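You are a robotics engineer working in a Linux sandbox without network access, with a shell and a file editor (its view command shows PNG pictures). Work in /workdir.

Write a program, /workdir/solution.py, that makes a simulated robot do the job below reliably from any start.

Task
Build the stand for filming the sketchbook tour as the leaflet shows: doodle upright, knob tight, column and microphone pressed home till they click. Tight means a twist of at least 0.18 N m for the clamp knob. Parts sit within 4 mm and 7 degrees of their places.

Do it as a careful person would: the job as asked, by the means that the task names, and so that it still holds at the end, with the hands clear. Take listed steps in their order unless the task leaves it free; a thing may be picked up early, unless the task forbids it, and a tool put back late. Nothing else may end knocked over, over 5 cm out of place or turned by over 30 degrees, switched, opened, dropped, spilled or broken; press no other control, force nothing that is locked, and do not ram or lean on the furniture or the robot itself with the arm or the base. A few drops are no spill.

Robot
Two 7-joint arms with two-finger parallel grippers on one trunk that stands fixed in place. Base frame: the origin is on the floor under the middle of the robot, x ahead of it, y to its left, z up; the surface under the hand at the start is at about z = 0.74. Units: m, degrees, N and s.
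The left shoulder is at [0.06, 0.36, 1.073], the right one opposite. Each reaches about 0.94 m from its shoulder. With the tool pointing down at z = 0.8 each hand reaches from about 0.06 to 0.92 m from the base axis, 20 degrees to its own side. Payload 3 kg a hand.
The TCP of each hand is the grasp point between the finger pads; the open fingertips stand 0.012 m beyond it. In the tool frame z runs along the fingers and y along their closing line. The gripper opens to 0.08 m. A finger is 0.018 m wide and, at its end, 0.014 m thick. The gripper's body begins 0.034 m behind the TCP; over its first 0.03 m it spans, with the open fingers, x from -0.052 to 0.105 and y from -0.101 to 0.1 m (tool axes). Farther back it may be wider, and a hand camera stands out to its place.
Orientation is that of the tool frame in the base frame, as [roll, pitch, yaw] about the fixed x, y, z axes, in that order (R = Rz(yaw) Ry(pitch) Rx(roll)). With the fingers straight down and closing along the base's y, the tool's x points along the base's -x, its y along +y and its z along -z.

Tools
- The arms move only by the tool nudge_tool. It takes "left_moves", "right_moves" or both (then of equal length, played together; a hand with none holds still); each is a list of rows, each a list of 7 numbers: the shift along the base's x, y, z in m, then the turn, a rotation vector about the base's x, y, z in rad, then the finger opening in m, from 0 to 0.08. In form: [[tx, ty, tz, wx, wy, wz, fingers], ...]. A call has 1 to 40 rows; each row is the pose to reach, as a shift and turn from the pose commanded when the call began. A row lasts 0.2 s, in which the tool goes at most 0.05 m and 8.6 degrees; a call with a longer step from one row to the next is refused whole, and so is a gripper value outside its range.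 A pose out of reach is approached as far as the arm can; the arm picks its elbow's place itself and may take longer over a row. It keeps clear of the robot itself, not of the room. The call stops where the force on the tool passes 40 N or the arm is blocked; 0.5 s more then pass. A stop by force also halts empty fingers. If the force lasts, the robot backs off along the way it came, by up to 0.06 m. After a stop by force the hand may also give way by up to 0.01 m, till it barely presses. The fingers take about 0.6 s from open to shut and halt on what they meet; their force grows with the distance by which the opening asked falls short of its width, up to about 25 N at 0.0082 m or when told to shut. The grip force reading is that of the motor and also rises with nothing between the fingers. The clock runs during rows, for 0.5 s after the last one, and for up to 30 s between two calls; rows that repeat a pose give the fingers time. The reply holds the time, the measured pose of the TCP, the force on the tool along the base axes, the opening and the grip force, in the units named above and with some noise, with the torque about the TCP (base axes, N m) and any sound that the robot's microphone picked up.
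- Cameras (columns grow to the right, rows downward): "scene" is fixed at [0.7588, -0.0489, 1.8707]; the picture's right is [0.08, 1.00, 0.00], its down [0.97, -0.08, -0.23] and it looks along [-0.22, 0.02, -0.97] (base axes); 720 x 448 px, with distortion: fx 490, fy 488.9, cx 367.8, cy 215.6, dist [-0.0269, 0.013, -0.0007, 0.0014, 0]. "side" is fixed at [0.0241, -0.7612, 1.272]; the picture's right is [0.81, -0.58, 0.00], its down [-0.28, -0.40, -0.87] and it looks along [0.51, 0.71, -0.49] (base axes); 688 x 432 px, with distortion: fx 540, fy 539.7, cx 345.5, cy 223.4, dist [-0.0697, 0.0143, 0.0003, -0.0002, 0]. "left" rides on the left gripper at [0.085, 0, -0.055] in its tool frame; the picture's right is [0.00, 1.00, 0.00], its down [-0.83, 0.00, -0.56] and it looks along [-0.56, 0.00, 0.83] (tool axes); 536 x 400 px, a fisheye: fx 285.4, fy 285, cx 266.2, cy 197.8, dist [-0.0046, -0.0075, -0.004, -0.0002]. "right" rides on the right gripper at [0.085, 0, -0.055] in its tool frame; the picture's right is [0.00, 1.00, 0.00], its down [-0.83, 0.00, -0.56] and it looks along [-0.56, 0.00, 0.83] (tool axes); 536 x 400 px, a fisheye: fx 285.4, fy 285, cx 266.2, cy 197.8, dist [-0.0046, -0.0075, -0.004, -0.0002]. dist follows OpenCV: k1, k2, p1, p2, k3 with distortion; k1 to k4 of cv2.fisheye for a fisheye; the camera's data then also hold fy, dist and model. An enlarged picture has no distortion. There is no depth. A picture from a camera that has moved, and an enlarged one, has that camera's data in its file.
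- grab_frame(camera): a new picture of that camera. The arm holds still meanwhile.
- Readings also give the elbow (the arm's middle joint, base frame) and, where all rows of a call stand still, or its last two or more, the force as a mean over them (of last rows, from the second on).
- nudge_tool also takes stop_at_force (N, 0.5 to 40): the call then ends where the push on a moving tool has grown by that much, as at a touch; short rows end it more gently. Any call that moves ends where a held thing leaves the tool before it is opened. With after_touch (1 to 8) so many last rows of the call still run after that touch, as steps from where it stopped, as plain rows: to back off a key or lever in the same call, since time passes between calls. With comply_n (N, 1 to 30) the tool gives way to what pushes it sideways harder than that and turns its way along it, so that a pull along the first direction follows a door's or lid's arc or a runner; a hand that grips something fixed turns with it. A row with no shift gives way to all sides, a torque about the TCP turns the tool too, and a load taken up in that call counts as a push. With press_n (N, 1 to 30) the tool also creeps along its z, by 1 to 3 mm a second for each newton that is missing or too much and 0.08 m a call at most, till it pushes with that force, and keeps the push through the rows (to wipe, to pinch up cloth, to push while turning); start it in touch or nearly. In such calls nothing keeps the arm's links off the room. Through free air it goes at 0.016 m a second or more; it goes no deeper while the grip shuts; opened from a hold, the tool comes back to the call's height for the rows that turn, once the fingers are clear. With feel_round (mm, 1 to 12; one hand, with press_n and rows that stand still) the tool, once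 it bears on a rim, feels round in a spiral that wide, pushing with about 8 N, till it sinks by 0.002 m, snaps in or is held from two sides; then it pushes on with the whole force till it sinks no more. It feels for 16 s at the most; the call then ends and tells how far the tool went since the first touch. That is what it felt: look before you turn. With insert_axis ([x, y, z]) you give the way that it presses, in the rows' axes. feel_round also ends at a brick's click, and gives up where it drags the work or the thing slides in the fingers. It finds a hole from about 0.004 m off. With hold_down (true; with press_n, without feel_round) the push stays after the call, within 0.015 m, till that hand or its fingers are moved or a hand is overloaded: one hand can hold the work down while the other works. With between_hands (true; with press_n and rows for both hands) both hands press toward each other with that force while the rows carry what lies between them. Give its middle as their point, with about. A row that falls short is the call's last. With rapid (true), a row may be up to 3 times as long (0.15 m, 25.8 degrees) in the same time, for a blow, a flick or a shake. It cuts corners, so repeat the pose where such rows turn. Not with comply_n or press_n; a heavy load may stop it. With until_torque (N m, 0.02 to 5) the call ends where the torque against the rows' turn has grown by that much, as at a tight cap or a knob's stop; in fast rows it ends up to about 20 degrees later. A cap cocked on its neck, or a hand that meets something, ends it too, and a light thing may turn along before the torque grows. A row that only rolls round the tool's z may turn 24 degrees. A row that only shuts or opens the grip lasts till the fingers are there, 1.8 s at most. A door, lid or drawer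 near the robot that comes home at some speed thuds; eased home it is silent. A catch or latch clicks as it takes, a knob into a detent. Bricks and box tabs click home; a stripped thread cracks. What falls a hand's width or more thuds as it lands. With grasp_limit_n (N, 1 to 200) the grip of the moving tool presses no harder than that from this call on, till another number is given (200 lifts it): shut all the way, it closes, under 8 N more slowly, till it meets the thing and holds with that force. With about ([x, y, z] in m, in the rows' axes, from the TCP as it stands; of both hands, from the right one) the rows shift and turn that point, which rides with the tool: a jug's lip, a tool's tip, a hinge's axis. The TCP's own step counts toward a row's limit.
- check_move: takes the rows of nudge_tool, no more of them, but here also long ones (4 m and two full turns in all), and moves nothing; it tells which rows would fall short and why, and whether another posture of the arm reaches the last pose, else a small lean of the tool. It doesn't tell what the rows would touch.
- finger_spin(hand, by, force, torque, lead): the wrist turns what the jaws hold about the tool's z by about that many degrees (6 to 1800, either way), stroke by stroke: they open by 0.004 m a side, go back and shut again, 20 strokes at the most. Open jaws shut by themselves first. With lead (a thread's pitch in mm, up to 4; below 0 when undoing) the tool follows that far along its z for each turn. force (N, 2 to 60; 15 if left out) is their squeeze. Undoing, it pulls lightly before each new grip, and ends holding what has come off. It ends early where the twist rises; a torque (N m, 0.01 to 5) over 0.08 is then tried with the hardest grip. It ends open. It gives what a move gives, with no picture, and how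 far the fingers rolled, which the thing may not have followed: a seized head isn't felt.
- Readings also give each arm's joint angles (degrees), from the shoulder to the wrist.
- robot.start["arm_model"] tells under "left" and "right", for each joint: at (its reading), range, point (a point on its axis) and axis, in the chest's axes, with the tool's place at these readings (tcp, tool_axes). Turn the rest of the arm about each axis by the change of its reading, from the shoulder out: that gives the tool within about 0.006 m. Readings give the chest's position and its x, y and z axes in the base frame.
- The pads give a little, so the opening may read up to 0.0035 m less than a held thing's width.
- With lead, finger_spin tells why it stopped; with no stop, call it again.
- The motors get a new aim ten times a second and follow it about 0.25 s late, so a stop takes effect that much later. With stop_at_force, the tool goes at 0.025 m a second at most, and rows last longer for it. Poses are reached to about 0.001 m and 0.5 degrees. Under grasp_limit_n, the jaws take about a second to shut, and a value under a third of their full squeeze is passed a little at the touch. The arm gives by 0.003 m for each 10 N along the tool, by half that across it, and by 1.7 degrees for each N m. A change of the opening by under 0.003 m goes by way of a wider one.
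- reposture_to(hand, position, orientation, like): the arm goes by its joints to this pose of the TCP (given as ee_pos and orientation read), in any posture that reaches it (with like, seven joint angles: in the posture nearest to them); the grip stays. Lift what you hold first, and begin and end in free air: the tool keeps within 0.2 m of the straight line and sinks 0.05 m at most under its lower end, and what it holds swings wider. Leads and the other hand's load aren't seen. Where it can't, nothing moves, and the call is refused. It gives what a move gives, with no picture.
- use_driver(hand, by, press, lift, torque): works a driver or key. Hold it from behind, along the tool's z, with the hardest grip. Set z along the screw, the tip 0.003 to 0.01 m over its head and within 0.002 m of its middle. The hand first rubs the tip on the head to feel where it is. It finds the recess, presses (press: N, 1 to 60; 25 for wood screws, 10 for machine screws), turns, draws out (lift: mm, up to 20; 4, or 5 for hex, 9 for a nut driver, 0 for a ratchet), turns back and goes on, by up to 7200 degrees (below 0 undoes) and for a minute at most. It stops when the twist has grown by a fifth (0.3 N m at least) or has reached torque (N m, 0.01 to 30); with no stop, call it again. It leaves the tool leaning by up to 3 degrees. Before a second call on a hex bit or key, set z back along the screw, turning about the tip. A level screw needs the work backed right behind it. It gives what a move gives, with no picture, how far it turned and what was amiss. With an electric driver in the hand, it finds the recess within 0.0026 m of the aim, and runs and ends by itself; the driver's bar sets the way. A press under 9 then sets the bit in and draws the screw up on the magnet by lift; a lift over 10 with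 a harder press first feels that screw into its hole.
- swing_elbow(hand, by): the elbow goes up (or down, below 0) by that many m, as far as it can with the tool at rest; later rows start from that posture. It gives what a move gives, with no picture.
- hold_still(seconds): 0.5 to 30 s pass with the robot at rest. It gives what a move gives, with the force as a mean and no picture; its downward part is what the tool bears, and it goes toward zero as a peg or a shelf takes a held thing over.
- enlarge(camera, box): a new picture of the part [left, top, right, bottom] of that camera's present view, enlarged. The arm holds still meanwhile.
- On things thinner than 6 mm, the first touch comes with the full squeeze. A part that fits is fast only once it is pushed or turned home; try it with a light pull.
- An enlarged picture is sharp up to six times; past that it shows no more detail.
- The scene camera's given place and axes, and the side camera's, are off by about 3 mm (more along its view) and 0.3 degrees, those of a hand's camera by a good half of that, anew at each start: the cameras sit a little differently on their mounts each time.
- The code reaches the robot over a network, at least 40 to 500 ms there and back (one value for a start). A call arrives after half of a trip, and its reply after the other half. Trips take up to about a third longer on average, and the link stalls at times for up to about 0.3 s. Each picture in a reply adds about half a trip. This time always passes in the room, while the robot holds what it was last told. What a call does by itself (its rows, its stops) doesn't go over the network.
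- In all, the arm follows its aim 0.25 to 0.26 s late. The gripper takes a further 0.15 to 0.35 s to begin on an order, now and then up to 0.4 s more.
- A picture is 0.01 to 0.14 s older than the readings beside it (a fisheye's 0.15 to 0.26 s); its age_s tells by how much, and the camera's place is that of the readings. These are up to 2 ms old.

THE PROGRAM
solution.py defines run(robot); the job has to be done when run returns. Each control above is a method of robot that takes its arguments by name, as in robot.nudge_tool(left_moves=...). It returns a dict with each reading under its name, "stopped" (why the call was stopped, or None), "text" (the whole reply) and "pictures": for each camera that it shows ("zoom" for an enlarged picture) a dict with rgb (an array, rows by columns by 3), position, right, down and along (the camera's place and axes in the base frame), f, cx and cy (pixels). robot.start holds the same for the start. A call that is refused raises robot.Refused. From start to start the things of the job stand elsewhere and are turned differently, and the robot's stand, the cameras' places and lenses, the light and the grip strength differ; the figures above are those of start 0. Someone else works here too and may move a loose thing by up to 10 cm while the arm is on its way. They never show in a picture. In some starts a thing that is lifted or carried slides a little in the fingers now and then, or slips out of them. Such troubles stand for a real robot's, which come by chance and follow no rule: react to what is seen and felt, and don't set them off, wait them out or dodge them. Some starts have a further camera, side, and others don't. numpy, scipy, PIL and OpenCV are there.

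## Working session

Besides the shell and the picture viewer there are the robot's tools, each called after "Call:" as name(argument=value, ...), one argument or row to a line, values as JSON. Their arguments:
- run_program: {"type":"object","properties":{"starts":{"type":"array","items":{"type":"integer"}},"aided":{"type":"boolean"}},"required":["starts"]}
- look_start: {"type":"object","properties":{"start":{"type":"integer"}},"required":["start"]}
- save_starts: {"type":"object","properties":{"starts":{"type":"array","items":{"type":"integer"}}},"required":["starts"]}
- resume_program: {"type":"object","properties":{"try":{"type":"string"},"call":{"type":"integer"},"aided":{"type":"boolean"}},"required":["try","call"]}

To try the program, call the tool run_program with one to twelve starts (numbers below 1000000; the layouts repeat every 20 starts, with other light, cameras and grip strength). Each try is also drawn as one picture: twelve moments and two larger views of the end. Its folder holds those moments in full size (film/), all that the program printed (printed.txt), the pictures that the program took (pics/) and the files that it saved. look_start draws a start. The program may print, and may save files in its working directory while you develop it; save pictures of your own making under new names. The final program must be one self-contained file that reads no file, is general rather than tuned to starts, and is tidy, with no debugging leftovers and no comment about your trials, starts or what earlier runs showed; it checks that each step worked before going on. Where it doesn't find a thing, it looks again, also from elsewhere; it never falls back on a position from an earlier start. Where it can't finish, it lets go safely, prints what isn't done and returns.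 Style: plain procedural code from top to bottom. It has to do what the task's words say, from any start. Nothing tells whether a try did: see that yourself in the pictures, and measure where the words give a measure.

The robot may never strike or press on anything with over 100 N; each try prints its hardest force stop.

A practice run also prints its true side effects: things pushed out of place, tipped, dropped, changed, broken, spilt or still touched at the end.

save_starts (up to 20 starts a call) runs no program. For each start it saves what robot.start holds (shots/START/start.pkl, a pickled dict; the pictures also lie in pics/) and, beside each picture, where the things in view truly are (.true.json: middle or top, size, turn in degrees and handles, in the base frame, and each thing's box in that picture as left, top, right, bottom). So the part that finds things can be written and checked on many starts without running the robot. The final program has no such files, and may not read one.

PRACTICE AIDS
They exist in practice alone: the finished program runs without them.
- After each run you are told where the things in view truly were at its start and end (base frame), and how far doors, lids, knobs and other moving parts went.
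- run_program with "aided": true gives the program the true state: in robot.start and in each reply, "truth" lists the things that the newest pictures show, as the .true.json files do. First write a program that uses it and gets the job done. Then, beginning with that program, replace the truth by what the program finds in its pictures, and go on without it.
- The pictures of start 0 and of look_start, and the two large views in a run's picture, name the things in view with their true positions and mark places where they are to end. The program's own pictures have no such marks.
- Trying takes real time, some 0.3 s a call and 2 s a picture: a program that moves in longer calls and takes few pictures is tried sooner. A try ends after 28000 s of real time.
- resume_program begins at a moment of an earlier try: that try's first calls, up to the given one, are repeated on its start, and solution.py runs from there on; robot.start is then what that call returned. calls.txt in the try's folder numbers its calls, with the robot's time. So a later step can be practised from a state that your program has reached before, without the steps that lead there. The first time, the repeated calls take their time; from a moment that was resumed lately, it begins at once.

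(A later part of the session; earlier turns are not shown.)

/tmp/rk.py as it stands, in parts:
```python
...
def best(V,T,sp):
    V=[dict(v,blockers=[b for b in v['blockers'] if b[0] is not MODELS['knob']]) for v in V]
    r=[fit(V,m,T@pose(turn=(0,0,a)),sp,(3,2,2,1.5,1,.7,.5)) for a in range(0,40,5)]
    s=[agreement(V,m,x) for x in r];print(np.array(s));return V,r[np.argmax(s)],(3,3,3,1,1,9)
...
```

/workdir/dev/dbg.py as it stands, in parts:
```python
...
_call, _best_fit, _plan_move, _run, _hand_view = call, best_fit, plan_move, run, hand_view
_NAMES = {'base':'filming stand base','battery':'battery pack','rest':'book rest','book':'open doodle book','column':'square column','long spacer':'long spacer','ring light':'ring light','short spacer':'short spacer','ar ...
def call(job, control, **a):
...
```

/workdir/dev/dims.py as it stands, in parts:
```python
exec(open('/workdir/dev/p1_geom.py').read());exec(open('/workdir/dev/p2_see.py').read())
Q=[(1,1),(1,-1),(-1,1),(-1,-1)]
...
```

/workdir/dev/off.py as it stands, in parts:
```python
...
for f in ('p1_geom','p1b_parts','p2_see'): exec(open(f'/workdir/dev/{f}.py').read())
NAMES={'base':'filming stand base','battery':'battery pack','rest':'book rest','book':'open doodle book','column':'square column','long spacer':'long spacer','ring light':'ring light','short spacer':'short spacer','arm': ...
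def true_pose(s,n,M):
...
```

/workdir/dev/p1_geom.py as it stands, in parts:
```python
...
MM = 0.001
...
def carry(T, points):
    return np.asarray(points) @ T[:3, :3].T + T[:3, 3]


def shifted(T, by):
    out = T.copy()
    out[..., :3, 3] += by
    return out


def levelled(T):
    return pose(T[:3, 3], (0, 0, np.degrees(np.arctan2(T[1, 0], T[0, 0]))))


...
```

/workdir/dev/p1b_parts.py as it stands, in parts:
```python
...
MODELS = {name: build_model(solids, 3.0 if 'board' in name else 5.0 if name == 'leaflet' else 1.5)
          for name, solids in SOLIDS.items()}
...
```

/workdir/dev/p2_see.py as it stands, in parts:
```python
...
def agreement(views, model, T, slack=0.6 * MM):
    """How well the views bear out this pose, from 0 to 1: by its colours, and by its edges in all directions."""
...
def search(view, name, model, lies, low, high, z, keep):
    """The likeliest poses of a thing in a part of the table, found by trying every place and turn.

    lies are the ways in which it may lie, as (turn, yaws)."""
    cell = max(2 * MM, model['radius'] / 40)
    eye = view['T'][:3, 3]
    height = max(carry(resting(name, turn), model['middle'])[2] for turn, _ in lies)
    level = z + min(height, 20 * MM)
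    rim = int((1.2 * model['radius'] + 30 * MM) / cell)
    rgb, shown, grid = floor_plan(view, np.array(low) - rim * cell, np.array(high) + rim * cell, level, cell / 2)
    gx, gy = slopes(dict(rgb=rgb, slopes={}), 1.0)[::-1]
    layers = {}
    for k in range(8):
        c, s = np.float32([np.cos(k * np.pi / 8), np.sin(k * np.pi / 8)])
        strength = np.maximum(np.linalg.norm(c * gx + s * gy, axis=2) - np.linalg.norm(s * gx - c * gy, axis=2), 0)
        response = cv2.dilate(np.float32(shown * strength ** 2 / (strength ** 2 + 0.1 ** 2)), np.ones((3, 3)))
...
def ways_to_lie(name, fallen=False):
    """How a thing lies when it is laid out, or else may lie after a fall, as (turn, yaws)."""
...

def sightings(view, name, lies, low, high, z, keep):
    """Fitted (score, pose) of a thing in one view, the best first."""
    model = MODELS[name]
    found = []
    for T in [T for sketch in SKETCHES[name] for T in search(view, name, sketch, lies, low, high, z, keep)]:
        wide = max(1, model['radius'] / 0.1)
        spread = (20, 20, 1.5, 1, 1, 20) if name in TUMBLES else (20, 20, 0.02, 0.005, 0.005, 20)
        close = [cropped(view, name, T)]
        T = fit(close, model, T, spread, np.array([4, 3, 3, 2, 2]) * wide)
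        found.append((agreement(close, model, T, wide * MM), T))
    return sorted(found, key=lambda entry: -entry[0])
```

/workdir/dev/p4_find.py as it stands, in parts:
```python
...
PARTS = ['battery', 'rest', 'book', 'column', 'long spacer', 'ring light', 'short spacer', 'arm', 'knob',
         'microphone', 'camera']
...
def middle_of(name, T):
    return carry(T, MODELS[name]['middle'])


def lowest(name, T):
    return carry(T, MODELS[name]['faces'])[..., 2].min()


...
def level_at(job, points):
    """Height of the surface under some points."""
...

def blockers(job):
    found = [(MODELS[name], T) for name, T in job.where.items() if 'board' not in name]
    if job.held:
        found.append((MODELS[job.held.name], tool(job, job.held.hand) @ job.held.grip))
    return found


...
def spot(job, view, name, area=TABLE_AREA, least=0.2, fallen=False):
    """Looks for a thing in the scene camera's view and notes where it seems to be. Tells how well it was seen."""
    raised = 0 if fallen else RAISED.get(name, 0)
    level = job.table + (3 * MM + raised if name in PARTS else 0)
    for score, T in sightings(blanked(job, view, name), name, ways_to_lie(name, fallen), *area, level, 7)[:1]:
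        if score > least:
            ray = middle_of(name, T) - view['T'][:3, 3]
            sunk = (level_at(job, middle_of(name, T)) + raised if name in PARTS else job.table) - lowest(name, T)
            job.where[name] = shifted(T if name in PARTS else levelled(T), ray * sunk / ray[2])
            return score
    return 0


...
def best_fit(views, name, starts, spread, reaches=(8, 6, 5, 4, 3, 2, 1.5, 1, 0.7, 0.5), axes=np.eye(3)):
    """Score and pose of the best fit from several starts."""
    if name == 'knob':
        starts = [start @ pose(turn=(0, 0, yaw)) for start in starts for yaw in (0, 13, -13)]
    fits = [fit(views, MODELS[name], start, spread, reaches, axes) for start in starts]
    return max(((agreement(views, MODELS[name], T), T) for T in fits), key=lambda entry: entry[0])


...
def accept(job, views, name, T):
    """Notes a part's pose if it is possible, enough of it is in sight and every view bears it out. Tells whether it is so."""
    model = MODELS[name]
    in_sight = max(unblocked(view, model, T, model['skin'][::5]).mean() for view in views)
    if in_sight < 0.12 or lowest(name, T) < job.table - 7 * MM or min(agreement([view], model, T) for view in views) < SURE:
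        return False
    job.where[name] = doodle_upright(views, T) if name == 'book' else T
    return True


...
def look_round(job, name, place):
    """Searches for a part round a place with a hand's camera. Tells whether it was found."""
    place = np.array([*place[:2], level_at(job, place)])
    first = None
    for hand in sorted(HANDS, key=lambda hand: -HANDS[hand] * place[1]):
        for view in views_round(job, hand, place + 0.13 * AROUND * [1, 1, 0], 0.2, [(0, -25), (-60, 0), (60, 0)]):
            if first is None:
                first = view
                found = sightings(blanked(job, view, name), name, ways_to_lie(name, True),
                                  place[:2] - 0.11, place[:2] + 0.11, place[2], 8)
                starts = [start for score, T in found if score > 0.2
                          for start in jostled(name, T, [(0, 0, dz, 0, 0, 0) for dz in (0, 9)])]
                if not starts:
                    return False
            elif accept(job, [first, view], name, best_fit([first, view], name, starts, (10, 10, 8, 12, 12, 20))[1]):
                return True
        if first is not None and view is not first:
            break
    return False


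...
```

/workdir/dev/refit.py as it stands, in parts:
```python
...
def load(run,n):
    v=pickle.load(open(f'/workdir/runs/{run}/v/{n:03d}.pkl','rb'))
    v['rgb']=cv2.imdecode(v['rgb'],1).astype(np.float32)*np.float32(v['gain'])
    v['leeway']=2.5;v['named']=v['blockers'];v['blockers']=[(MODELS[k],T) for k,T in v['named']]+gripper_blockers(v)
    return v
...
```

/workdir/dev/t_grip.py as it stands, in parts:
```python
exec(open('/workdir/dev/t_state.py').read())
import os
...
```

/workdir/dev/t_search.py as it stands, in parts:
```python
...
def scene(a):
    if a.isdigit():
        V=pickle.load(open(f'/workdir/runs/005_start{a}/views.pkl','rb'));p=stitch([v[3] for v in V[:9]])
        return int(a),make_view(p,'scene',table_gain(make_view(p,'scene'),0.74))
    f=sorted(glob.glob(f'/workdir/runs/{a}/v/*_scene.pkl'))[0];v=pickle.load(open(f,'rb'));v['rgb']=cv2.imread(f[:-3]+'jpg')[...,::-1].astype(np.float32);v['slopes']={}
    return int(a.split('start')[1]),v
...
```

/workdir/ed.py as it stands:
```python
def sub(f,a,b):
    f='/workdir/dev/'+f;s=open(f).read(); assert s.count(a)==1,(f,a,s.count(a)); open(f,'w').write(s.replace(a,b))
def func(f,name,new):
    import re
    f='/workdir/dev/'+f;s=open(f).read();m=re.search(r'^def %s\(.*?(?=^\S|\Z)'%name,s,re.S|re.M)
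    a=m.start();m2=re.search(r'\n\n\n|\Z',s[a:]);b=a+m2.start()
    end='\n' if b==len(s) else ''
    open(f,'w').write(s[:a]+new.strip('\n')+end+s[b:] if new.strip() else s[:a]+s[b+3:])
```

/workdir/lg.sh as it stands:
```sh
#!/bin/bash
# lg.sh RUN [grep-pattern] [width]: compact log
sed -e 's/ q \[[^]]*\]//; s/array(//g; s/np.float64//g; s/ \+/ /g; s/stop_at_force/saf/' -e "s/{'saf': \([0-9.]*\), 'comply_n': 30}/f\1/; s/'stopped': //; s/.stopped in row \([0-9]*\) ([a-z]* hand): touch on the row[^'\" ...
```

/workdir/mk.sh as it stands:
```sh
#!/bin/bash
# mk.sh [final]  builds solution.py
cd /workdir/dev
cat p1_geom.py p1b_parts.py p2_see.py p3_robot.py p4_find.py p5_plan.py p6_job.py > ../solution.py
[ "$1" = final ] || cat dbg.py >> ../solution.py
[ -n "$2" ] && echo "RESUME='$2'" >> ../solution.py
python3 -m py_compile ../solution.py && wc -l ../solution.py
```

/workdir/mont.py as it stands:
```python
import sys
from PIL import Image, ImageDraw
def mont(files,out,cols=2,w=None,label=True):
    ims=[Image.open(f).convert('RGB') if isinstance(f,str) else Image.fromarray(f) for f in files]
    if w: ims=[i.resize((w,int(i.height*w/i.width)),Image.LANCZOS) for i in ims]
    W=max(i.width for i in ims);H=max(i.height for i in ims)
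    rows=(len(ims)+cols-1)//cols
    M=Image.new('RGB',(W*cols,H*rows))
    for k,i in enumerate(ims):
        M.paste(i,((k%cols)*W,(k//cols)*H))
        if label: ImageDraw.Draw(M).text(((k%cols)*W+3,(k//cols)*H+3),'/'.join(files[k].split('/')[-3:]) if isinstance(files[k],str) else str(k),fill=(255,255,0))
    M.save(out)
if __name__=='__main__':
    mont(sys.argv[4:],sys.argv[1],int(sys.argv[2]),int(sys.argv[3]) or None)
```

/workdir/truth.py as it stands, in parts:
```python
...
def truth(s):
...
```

```bash
cd /workdir; ./lg.sh 025_start59 . 200 | grep -B4 'SETBACK the fingers met' | cut -c1-200; python3 mont.py /tmp/m.png 3 600 runs/025_start59/v/060_recognise_battery.jpg runs/025_start59/v/093_recognise_battery.jpg runs/025_start59/v/172_recognise_book.jpg; python3 - <<'E'
from PIL import Image
import glob
a=Image.open('/tmp/m.png');b=Image.open(sorted(glob.glob('/workdir/runs/025_start59/v/*_scene.jpg'))[0]);b=b.resize((1100,int(b.height*1100/b.width)))
M=Image.new('RGB',(1800,600+b.height));M.paste(a,(0,0));M.paste(b,(0,600));M.save('/tmp/m.png')
E
```

```text
 #62 t124.2 r 8 f6 [635.4 168.4 812.9 21.1 0.5 4.7] F [-0.7, 0.5, -0.3] o 0.0437 
 #63 t125.2 r 2 f6 [634.3 168.1 814.1 21.6 0.3 5.4] F [-0.4, -0.1, 0.1] o 0.0437 
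 #64 t126.1 r 2 f6 [635.2 168.2 813.4 21.6 0.3 5.4] F [0.1, -0.6, 0.0] o 0.0437 
 #65 t128.6 r 14 f6 [632.6 168.8 782.3 21.6 0.3 5.4] F [0.3, -0.9, -0.4] o 0.0437 {T10, 'stopped in row 10 (right hand)': "touch on the row's line, as far along as the tool got"}
SETBACK the fingers met something on their way to the battery
--
plan battery ('left', 'stand', 'cost 1.7', 'tcp', [-0. , -0. , 21.5]), 'pick', [22., 1., 6.]), 'place', [0., 0., 0.]), 'fall', (0.0))
 #94 t162.4 l 3 [628.7 171.8 834.5 19.8 -0.2 0.2] F [0.2, 1.0, -0.6] o 0.0442 
 #95 t164.3 l 7 f6 [635.5 168.3 814.6 21.7 1. 6.] F [-0.1, -0.4, 0.1] o 0.0442 
 #96 t167.6 l 14 f6 [631.1 169.6 767.6 21.4 0.5 5.6] F [-0.8, -0.3, -0.1] o 0.0442 {T14, 'stopped in row 14 (left hand)': "touch on the row's line, as far along as the tool got"}
SETBACK the fingers met something on their way to the battery
```

View /tmp/m.png

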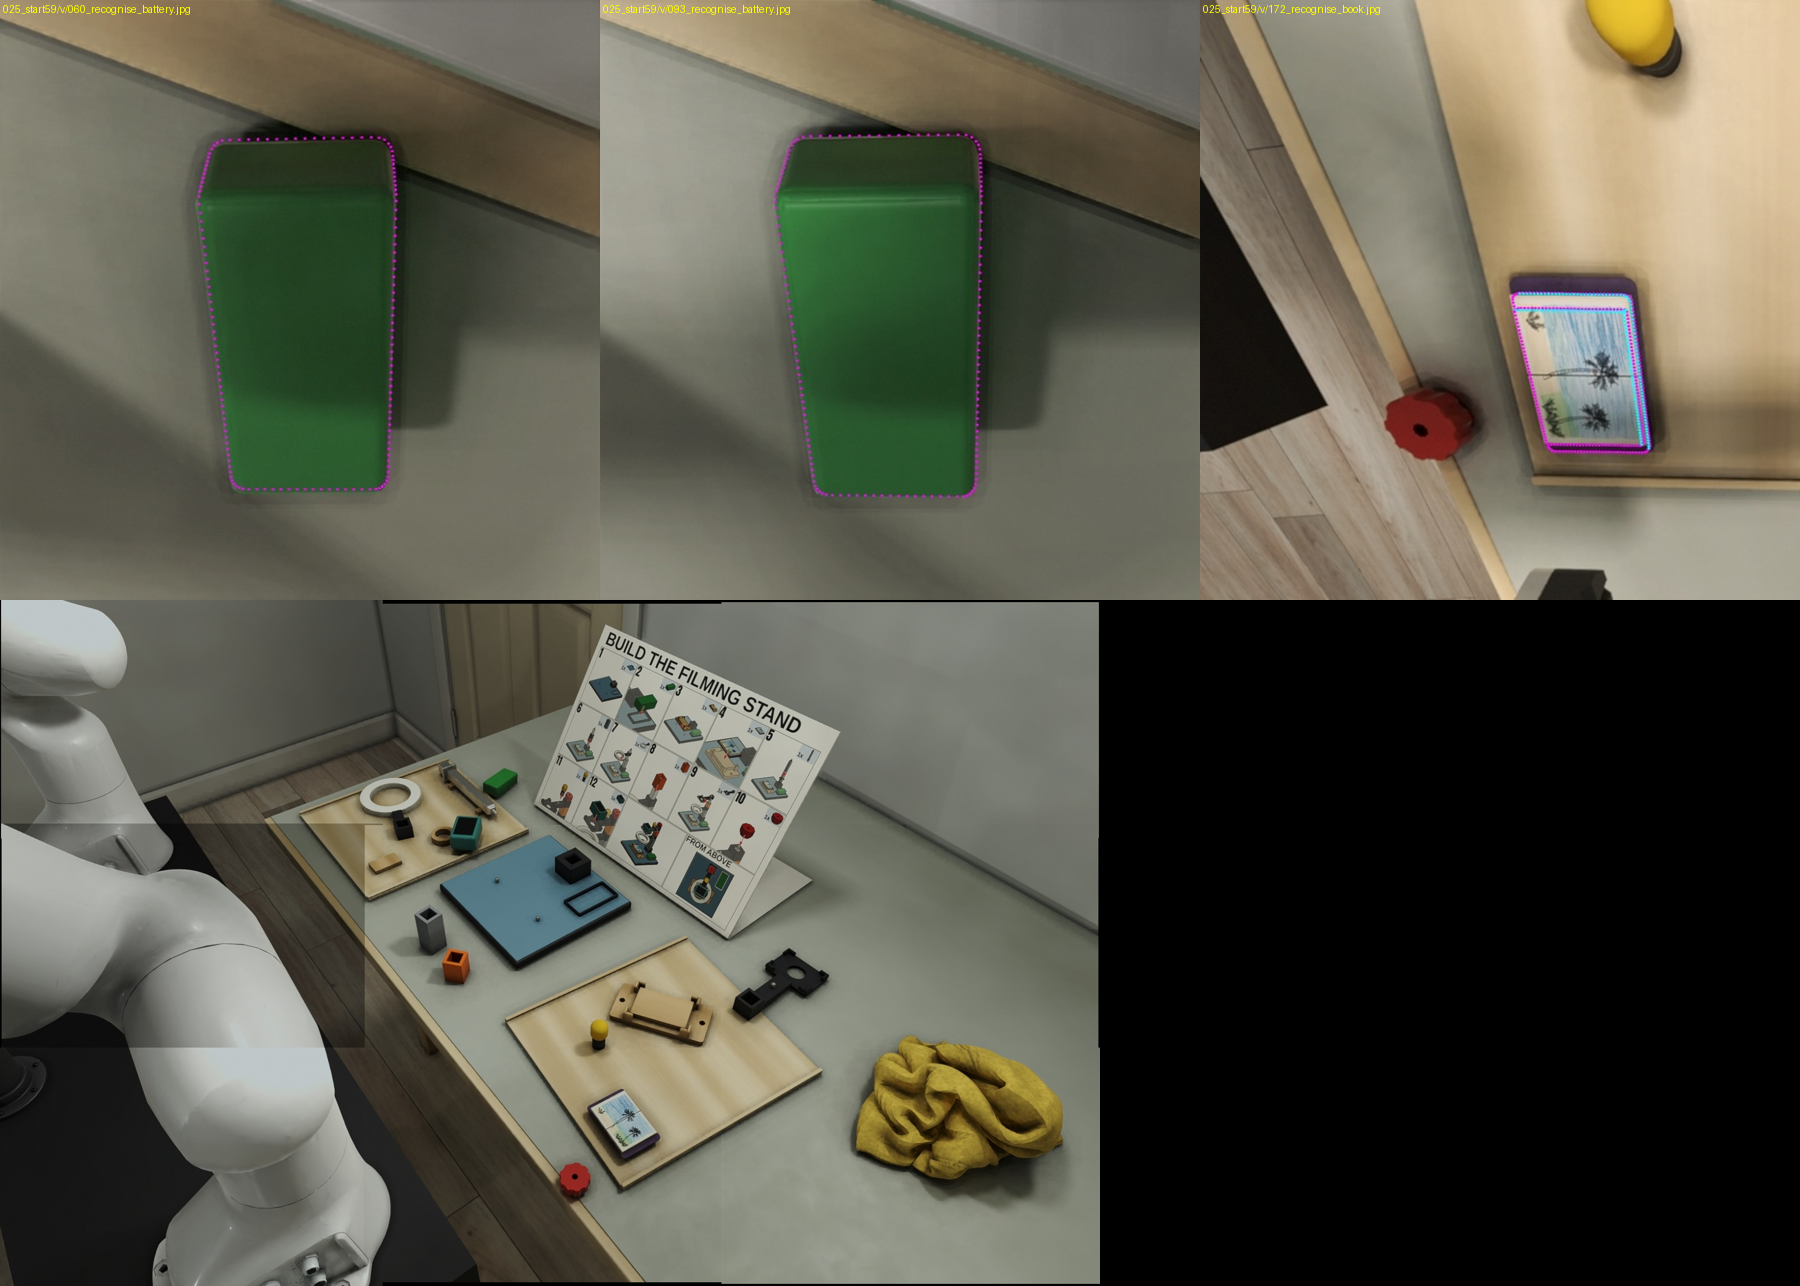

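```bash
cd /workdir; cat > /tmp/leaf.py <<'E'
exec(open('/workdir/dev/t_state.py').read())
import re,json
if len(sys.argv)>2: exec(open('/workdir/dev/p2_see.py').read().replace('level = z + min(height, 20 * MM)','level = z + height'))
TL={}
for s in list(range(20))+list(range(200,240)):
    try: t=truth(s).get('filming stand leaflet')
    except Exception: t=None
    if t: TL[s%20]=t
done=set()
for run in sorted(glob.glob('/workdir/runs/'+sys.argv[1]),reverse=True):
    s=int(run.split('start')[1]);fs=sorted(glob.glob(run+'/v/*_scene.pkl'))
    if s in done or not fs: continue
    done.add(s)
    v=pickle.load(open(fs[0],'rb'));v['rgb']=cv2.imread(fs[0][:-3]+'jpg')[...,::-1].astype(np.float32);v['slopes']={}
    x,y=truth(s%20)['filming stand base']['centre'][:2];t0=time.time()
    r=sightings(v,'leaflet',ways_to_lie('leaflet'),(x+0.17,y-0.3),(x+0.45,y+0.3),0.74,7)
    m=middle_of('leaflet',r[0][1]) if r else None
    print(s,'%.2f'%r[0][0] if r else None,(m[:2]-(x,y)).round(2) if r else None,((m-TL[s%20]['centre'])[:2]/MM).round() if r and s%20 in TL else '?','%.0fs'%(time.time()-t0),end=' | ',flush=True)
E
(OMP_NUM_THREADS=1 python3 /tmp/leaf.py '0[12][1-9]_*' > /tmp/a.txt 2>&1 &  OMP_NUM_THREADS=1 python3 /tmp/leaf.py '0[12][1-9]_*' new > /tmp/b.txt 2>&1; wait); cat /tmp/a.txt; echo; echo; cat /tmp/b.txt
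```

```text
68 0.69 [ 0.21 -0.  ] [-16.   9.] 3s | 67 0.62 [ 0.26 -0.02] [-19. -10.] 3s | 65 0.58 [ 0.26 -0.01] [-12.  -2.] 2s | 64 0.55 [ 0.25 -0.05] [-16.  -2.] 2s | 63 0.61 [0.27 0.04] [-19.  -3.] 2s | 62 0.59 [ 0.25 -0.02] ? 3s | 61 0.62 [0.27 0.03] [-14.   5.] 3s | 59 0.33 [ 0.25 -0.01] [3. 1.] 4s | 70 0.73 [0.27 0.03] [-19.  -4.] 3s | 66 0.66 [0.26 0.09] [-12.   6.] 3s | 60 0.69 [0.2  0.08] [-29.  -2.] 2s | 58 0.57 [ 0.27 -0.01] [-15. -10.] 3s | 57 0.66 [ 0.2  -0.08] [-27.   1.] 3s | 56 0.56 [0.26 0.07] [-12.  -3.] 4s | 55 0.62 [0.23 0.12] [-18.  10.] 3s | 54 0.57 [0.28 0.09] [-8. -4.] 3s | 53 0.63 [ 0.26 -0.01] ? 2s | 52 0.59 [ 0.26 -0.  ] ? 2s | 51 0.37 [0.29 0.  ] ? 3s | 48 0.63 [ 0.2  -0.01] [-24.   2.] 4s | 46 0.70 [0.24 0.08] [-26.   0.] 3s | 43 0.66 [0.27 0.04] [-16.  -3.] 3s | 50 0.61 [0.27 0.04] [-15.   1.] 3s | 49 0.62 [0.27 0.07] [-18.  -0.] 3s | 47 0.65 [ 0.26 -0.02] [-23. -11.] 3s | 45 0.64 [ 0.24 -0.01] [-33.  -1.] 4s | 44 0.57 [ 0.24 -0.05] [-19.   1.] 4s | 42 0.64 [ 0.24 -0.02] ? 3s | 41 0.52 [0.26 0.03] [-28.  -0.] 4s | 40 0.66 [0.21 0.08] [-22.  -4.] 2s | 38 0.64 [ 0.27 -0.01] [-18.  -7.] 2s | 35 0.62 [0.23 0.1 ] [-21.  -6.] 3s | 34 0.69 [0.27 0.1 ] [-10.   6.] 3s | 30 0.61 [0.28 0.03] [-7. -6.] 3s | 28 0.66 [ 0.2  -0.01] [-21.   1.] 3s | 39 0.64 [ 0.23 -0.01] [-18.   3.] 2s | 37 0.62 [ 0.2  -0.08] [-23.   3.] 3s | 36 0.63 [0.25 0.07] [-20.  -9.] 3s | 33 0.65 [ 0.27 -0.  ] ? 3s | 32 0.64 [0.25 0.  ] ? 3s | 29 0.59 [0.27 0.07] [-17.   1.] 3s | 26 0.68 [0.25 0.09] [-23.   4.] 2s | 31 0.65 [ 0.26 -0.  ] ? 3s | 27 0.61 [ 0.27 -0.01] [-14.  -3.] 3s | 25 0.60 [ 0.25 -0.01] [-23.   1.] 3s | 24 0.62 [ 0.25 -0.05] [-18.   2.] 4s | 23 0.67 [0.27 0.03] [-20. -11.] 3s | 21 0.64 [0.26 0.02] [-25.  -3.] 3s | 22 0.59 [ 0.25 -0.02] ? 4s | 

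68 0.69 [ 0.21 -0.  ] [-16.   9.] 3s | 67 0.61 [ 0.27 -0.02] [-17. -10.] 3s | 65 0.56 [ 0.26 -0.01] [-9. -2.] 2s | 64 0.52 [ 0.25 -0.05] [-16.  -3.] 3s | 63 0.61 [0.27 0.04] [-19.  -3.] 3s | 62 0.60 [ 0.25 -0.02] ? 3s | 61 0.63 [0.27 0.03] [-15.   5.] 3s | 59 0.65 [ 0.24 -0.01] [-8.  2.] 3s | 70 0.73 [0.27 0.03] [-19.  -4.] 3s | 66 0.66 [0.26 0.09] [-12.   6.] 4s | 60 0.69 [0.2  0.08] [-29.  -2.] 2s | 58 0.57 [ 0.27 -0.01] [-15. -10.] 4s | 57 0.64 [ 0.2  -0.08] [-25.   1.] 3s | 56 0.55 [0.26 0.07] [-12.  -4.] 3s | 55 0.66 [0.23 0.12] [-19.  10.] 1s | 54 0.57 [0.28 0.09] [-8. -4.] 1s | 53 0.63 [ 0.26 -0.01] ? 2s | 52 0.66 [ 0.26 -0.  ] ? 2s | 51 0.36 [ 0.29 -0.01] ? 3s | 48 0.63 [ 0.2  -0.01] [-24.   2.] 3s | 46 0.61 [0.24 0.08] [-24.   0.] 4s | 43 0.66 [0.27 0.04] [-16.  -3.] 4s | 50 0.58 [0.27 0.04] [-13.   0.] 4s | 49 0.62 [0.27 0.07] [-18.  -0.] 3s | 47 0.58 [ 0.26 -0.02] [-20. -10.] 3s | 45 0.64 [ 0.24 -0.01] [-33.  -1.] 3s | 44 0.57 [ 0.24 -0.05] [-19.   1.] 3s | 42 0.64 [ 0.24 -0.02] ? 2s | 41 0.52 [0.26 0.03] [-28.  -1.] 3s | 40 0.66 [0.21 0.08] [-22.  -4.] 2s | 38 0.62 [ 0.27 -0.01] [-17.  -7.] 3s | 35 0.62 [0.23 0.1 ] [-21.  -6.] 4s | 34 0.69 [0.27 0.1 ] [-10.   6.] 3s | 30 0.63 [0.28 0.03] [-8. -6.] 4s | 28 0.65 [ 0.2  -0.01] [-21.   1.] 4s | 39 0.65 [ 0.23 -0.01] [-18.   3.] 2s | 37 0.58 [ 0.2  -0.08] [-22.   4.] 3s | 36 0.62 [0.25 0.07] [-19.  -8.] 3s | 33 0.62 [ 0.27 -0.  ] ? 3s | 32 0.63 [0.25 0.  ] ? 3s | 29 0.58 [0.27 0.07] [-17.   1.] 3s | 26 0.67 [0.25 0.09] [-23.   4.] 2s | 31 0.65 [ 0.26 -0.  ] ? 3s | 27 0.55 [ 0.27 -0.02] [-13.  -6.] 3s | 25 0.59 [ 0.25 -0.01] [-23.   1.] 3s | 24 0.62 [ 0.25 -0.05] [-18.   2.] 4s | 23 0.67 [0.27 0.03] [-20. -11.] 3s | 21 0.64 [0.26 0.02] [-25.  -3.] 3s | 22 0.58 [ 0.25 -0.02] ? 4s | 
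```

```bash
cd /workdir; PYTHONPATH=. python3 - <<'E'
from ed import *
sub('p2_see.py','level = z + min(height, 20 * MM)','level = z + height')
E
./lg.sh 025_start62 . 180 | grep -B9 -A8 'SETBACK the fingers met' | grep -v '^sight' | cut -c1-180; echo; ./lg.sh 025_start64 'SETB|=====|^plan|recognise|look_round|^sight|heard' 170 | sed -n '/===== rest/,/===== book/p' | cut -c1-170
```

```text
 #331 t789.3 r 3 [718.6 -318. 833.9 18.3 0.1 0.3] F [-0.1, -0.6, 0.5] o 0.0352 
fit recognise arm v [326, 329, 332] x4 score 0.51 moved [0.05 0.03 0.06] [0.2 0.04 -0.02] err [0.1 -0.8 -0.1]
fit recognise arm v [326, 329, 332] x4 score 0.51 moved [0.03 0.02 0.12] [0.2 -0.01 -0.04] err [0.1 -0.8 -0.1]
fit recognise arm v [326, 329, 332] x8 score 0.51 moved [0.02 0.04 -5.89] [13.42 4.34 -0.03] err [0.1 -0.8 -0.1]
plan arm ('right', 'stand', 'cost 1.9', 'tcp', [-50., 0., 14.]), 'pick', [18., 0., 0.]), 'place', [180., 0., 0.]), 'fall', (0.0))
 #333 t795.3 r 3 [718.6 -317.9 833.9 18.3 0.1 0.3] F [0.3, 0.4, 0.3] o 0.0352 
 #334 t797.5 r 8 f6 [719. -318. 810.2 18.3 0.1 0.3] F [0.1, 0.2, -0.1] o 0.0352 
 #335 t798.5 r 2 f6 [718. -317.6 810. 18.3 -0. -0.2] F [0.0, -0.6, 0.0] o 0.0352 
 #336 t801.8 r 14 f6 [718.3 -317.9 762.4 18.3 0.4 0.3] F [-0.8, 1.2, 0.2] o 0.035 {T14, 'stopped in row 14 (right hand)': "touch on the row's line, as far along as the tool got"}
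SETBACK the fingers met something on their way to the arm
 #337 t805.6 r 16 f8 [718.5 -318.3 822.5 18.3 0.6 0.2] F [-0.2, -0.4, -0.1] o 0.0351 
 #339 t810.0 r 18 [270.4 -619.6 1100.1 -29.8 -0. 0.1] F [0.0, -0.3, 0.3] o 0.0351 
fit take_stock arm v [None] x1 score 0.59 moved [-0.09 -0.88 0.32] [-0.64 0.05 0.09] err [0. -1.7 0.2]
fit take_stock knob v [None] x1 score 0.49 moved [-0.86 -0.25 0.1] [0.2 0.07 -0.06] err [-0.5 -0.6 -0.3]
fit take_stock microphone v [None] x1 score 0.53 moved [-1.75 -2.35 0.24] [0.47 0.05 0.01] err [1.5 -2.2 -2.7]
fit take_stock camera v [None] x1 score 0.19 moved [0.22 0.17 -0.06] [-0.87 -0.35 -0.13] err [-0.6 0.9 -0.1]
 #350 t827.6 r 18 [722.3 -312.2 838.9 50. 0.2 0.1] F [0.0, -0.7, 0.1] o 0.0801 

===== rest at call 72 cpu 69
plan rest ('right', 'stand', 'cost 0.3', 'tcp', [0., 0., 14.]), 'pick', [-21., 1., 0.]), 'place', [90., 0., 0.]), 'fall', (0.0))
fit recognise rest v [75] x4 score 0.56 moved [0.95 2.27 -2.5] [-0.03 -0.1 0.24] err [-0.4 -1.3 -1.2]
fit recognise rest v [75] x4 score 0.56 moved [0.84 2.69 -1.87] [-0.26 -0.31 0.21] err [-0.5 -0.8 -0.6]
plan rest ('right', 'stand', 'cost 1.1', 'tcp', [-0., -0., 16.]), 'pick', [-21., -0., -0.]), 'place', [90., 0., 0.]), 'fall', (0.0))
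fit recognise rest v [75, 78] x4 score 0.60 moved [0.32 0.84 1.25] [0.32 0.09 0.06] err [-0. -0.4 0.]
fit recognise rest v [75, 78] x4 score 0.60 moved [0.28 0.84 1.32] [0.87 0.09 0.1] err [-0.1 -0.4 0.1]
plan rest ('right', 'stand', 'cost 0.3', 'tcp', [0., 0., 14.]), 'pick', [-21., 0., 0.]), 'place', [90., 0., 0.]), 'fall', (0.0))
 #89 t162.7 r 25 [529.7 -1.1 828.4 90.3 -0.3 0.4] F [-0.2, -0.3, -1.0] o 0.0 {'stopped in row 23 (right hand): the held thing left the tool; the commanded pose is now the
SETBACK the rest slipped out of the fingers
sight rest scene [('0.87', [0.509, -0.086, 0.755], -1.0), ('0.73', [0.509, -0.085, 0.756], 1.0)]
fit recognise rest v [104, 107] x4 score 0.46 moved [-1.87 1.61 -2.5] [0.17 -0.32 -2.36] err [-2.3 -0.4 -2.3]
fit recognise rest v [104, 107] x4 score 0.73 moved [-0.05 3.87 -11.64] [5.38 -1.8 -0.82] err [-0.5 1.9 -11.4]
plan rest None
plan rest None
plan rest None
plan rest None
plan rest ('right', 'ASIDE', 'cost 0.2', 'tcp', [0., -0., -6.]), 'pick', [88., 9., -0.]), 'place', [-0., -0., -0.]), 'fall', (0.0))
plan rest None
fit recognise rest v [110] x4 score 0.43 moved [1.52 -1.92 -2.11] [0.02 -0.18 -3.14] err [1.1 -0. -13.5]
fit recognise rest v [110] x4 score 0.64 moved [1.13 0.51 -0.86] [0.13 -0.18 -0.07] err [0.7 2.4 -12.2]
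plan rest ('right', 'ASIDE', 'cost 0.2', 'tcp', [0., -0., -6.]), 'pick', [88., 10., -0.]), 'place', [-0., -0., -0.]), 'fall', (0.0))
fit recognise rest v [110, 113] x4 score 0.46 moved [0.21 -3.85 -3.61] [-0.36 -0.18 -2.17] err [0.9 -1.5 -15.9]
fit recognise rest v [110, 113] x4 score 0.64 moved [-1.06 -1.24 1.24] [-0.05 -0.25 -0.02] err [-0.4 1.2 -11.]
plan rest ('right', 'ASIDE', 'cost 0.2', 'tcp', [0., -0., -6.]), 'pick', [88., 10., -1.]), 'place', [-0., -0., -0.]), 'fall', (0.0))
plan rest None
plan rest None
plan rest None
plan rest None
plan rest ('right', 'ASIDE', 'cost 0.1', 'tcp', [0., -0., -6.]), 'pick', [-0., -0., -0.]), 'place', [-0., -0., -0.]), 'fall', (0.0))
plan rest None
plan short spacer ('right', 'ASIDE', 'cost 0.2', 'tcp', [0., 0., 30.]), 'pick', [13., -2., -0.]), 'place', [45., 0., -0.]), 'fall', (0.0))
fit recognise short spacer v [132] x4 score 0.72 moved [0.3 4.29 -1.66] [-0.09 0.06 -0.] err [-0.4 0.3 -0.8]
fit recognise short spacer v [132] x4 score 0.70 moved [0.47 4.39 -2.15] [0.38 0.26 -0.1] err [-0.3 0.4 -1.3]
plan short spacer ('right', 'ASIDE', 'cost 0.2', 'tcp', [0., 0., 30.]), 'pick', [13., -0., 0.]), 'place', [45., 0., -0.]), 'fall', (0.0))
fit recognise short spacer v [132, 135] x4 score 0.28 moved [-0.06 -0.11 0.19] [-0.09 0.08 0.24] err [-58.5 -2.8 -0.6]
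fit recognise short spacer v [132, 135] x4 score 0.27 moved [-0.66 -1.01 1.87] [0.13 -0. 0.63] err [-59.1 -3.7 1.1]
fit recognise short spacer v [132, 135] x8 score 0.22 moved [-1.72 -2.7 -0.66] [-13.1 -3.72 0.81] err [-60.2 -5.4 4.6]
SETBACK the short spacer is not where it was
sight short spacer scene [('0.87', [0.615, -0.382, 0.761], 1.0), ('0.40', [0.614, -0.382, 0.761], 1.0)]
sight arm scene [('0.77', [0.526, -0.268, 0.753], -1.0), ('0.75', [0.526, -0.269, 0.759], 1.0)]
fit recognise short spacer v [149, 152] x4 score 0.86 moved [0.51 3.9 -0.83] [-0.1 -0.03 0.16] err [-0.1 -0.3 0.2]
plan rest None
plan rest None
plan rest None
plan rest None
plan rest ('right', 'ASIDE', 'cost 0.1', 'tcp', [0., -0., -6.]), 'pick', [-0., -0., -0.]), 'place', [0., -0., -0.]), 'fall', (0.0))
plan rest None
SETBACK no grip takes the rest toward its place
fit recognise rest v [166, 169] x4 score 0.58 moved [0.65 -0.02 -4.72] [-0.12 -0.23 0.39] err [-0.4 -1. -12.2]
fit recognise rest v [166, 169] x4 score 0.58 moved [0.65 -0.08 -4.89] [-0.43 -0.32 0.39] err [-0.4 -1. -12.4]
sight rest 172 [('0.75', [0.46, -0.54, 0.75], 1.0), ('0.61', [0.457, -0.54, 0.747], -1.0)]
fit look_round rest v [172, 175] x14 score 0.67 moved [-0.02 -0.11 -0.63] [0.31 -0.38 -0.05] err [-0.5 -0.9 -0.8]
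plan rest ('right', 'stand', 'cost 1.1', 'tcp', [-0., -0., 16.]), 'pick', [-0., 0., -0.]), 'place', [90., 0., 0.]), 'fall', (0.0))
fit recognise rest v [178] x4 score 0.53 moved [-0.41 0.34 0.65] [-0.37 0.13 0.13] err [-0.9 -0.6 -0.1]
fit recognise rest v [178] x4 score 0.52 moved [-0.08 0.38 -0.21] [-0.48 0.16 -0.29] err [-0.6 -0.5 -1.]
plan rest ('right', 'stand', 'cost 0.3', 'tcp', [0., 0., 14.]), 'pick', [-0., -0., 0.]), 'place', [90., 0., 0.]), 'fall', (0.0))
fit recognise rest v [178, 181] x4 score 0.61 moved [0.44 -0.04 -0.56] [-0.37 -0.06 -0.08] err [-0.5 -0.6 -0.7]
fit recognise rest v [178, 181] x4 score 0.61 moved [0.46 -0.03 -0.61] [-0.79 -0.23 -0.13] err [-0.5 -0.6 -0.8]
plan rest ('right', 'stand', 'cost 1.1', 'tcp', [-0., -0., 16.]), 'pick', [-0., -0., -0.]), 'place', [90., 0., 0.]), 'fall', (0.0))
===== book at call 198 cpu 129
```

```bash
cd /workdir; PYTHONPATH=. python3 - <<'E'
from ed import *
sub('p2_see.py','''    """Fitted (score, pose) of a thing in one view, the best first."""''','''    """Fitted (score, pose) of a thing in one view, the likeliest first."""''')
sub('p2_see.py','''def sightings(view''','''def unlikeliness(scored):
    """Sorts (score, pose) from the best. An underside shows few edges and fits too easily, so it counts for less."""
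    score, T = scored
    return 0.15 * (T[2, 2] < -0.5) - score


def sightings(view''')
sub('p2_see.py','''        found.append((agreement(close, model, T, wide * MM), T))
    return sorted(found, key=lambda entry: -entry[0])''','''        found.append((agreement(close, model, T, wide * MM), T))
    return sorted(found, key=unlikeliness)''')
sub('p4_find.py','''def blockers(job):''','''def sunk(job, name, T):
    """How far the lowest points of a part are under the surface there."""
    points = carry(T, MODELS[name]['shell'])
    feet = points[points[:, 2] < points[:, 2].min() + 2 * MM]
    return np.median(level_at(job, feet) - feet[:, 2])


def blockers(job):''')
sub('p4_find.py',"if in_sight < 0.12 or lowest(name, T) < job.table - 7 * MM or min(","if in_sight < 0.12 or sunk(job, name, T) > 7.5 * MM or min(")
sub('p4_find.py',"""            sunk = (level_at(job, middle_of(name, T)) + raised if name in PARTS else job.table) - lowest(name, T)
            job.where[name] = shifted(T if name in PARTS else levelled(T), ray * sunk / ray[2])""","""            rise = (level_at(job, middle_of(name, T)) + raised if name in PARTS else job.table) - lowest(name, T)
            job.where[name] = shifted(T if name in PARTS else levelled(T), ray * rise / ray[2])""")
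sub('p4_find.py','''            elif accept(job, [first, view], name, best_fit([first, view], name, starts, (10, 10, 8, 12, 12, 20))[1]):
                return True
''','''            else:
                fits = [best_fit([first, view], name, [start], (10, 10, 8, 12, 12, 20)) for start in starts]
                if any(accept(job, [first, view], name, T) for _, T in sorted(fits, key=unlikeliness)[:3]):
                    return True
''')
E
grep -n 'sunk' dev/p*.py; ./mk.sh
```

```text
dev/p4_find.py:46:def sunk(job, name, T):
dev/p4_find.py:326:    if in_sight < 0.12 or sunk(job, name, T) > 7.5 * MM or min(agreement([view], model, T) for view in views) < SURE:
2422 ../solution.py
```

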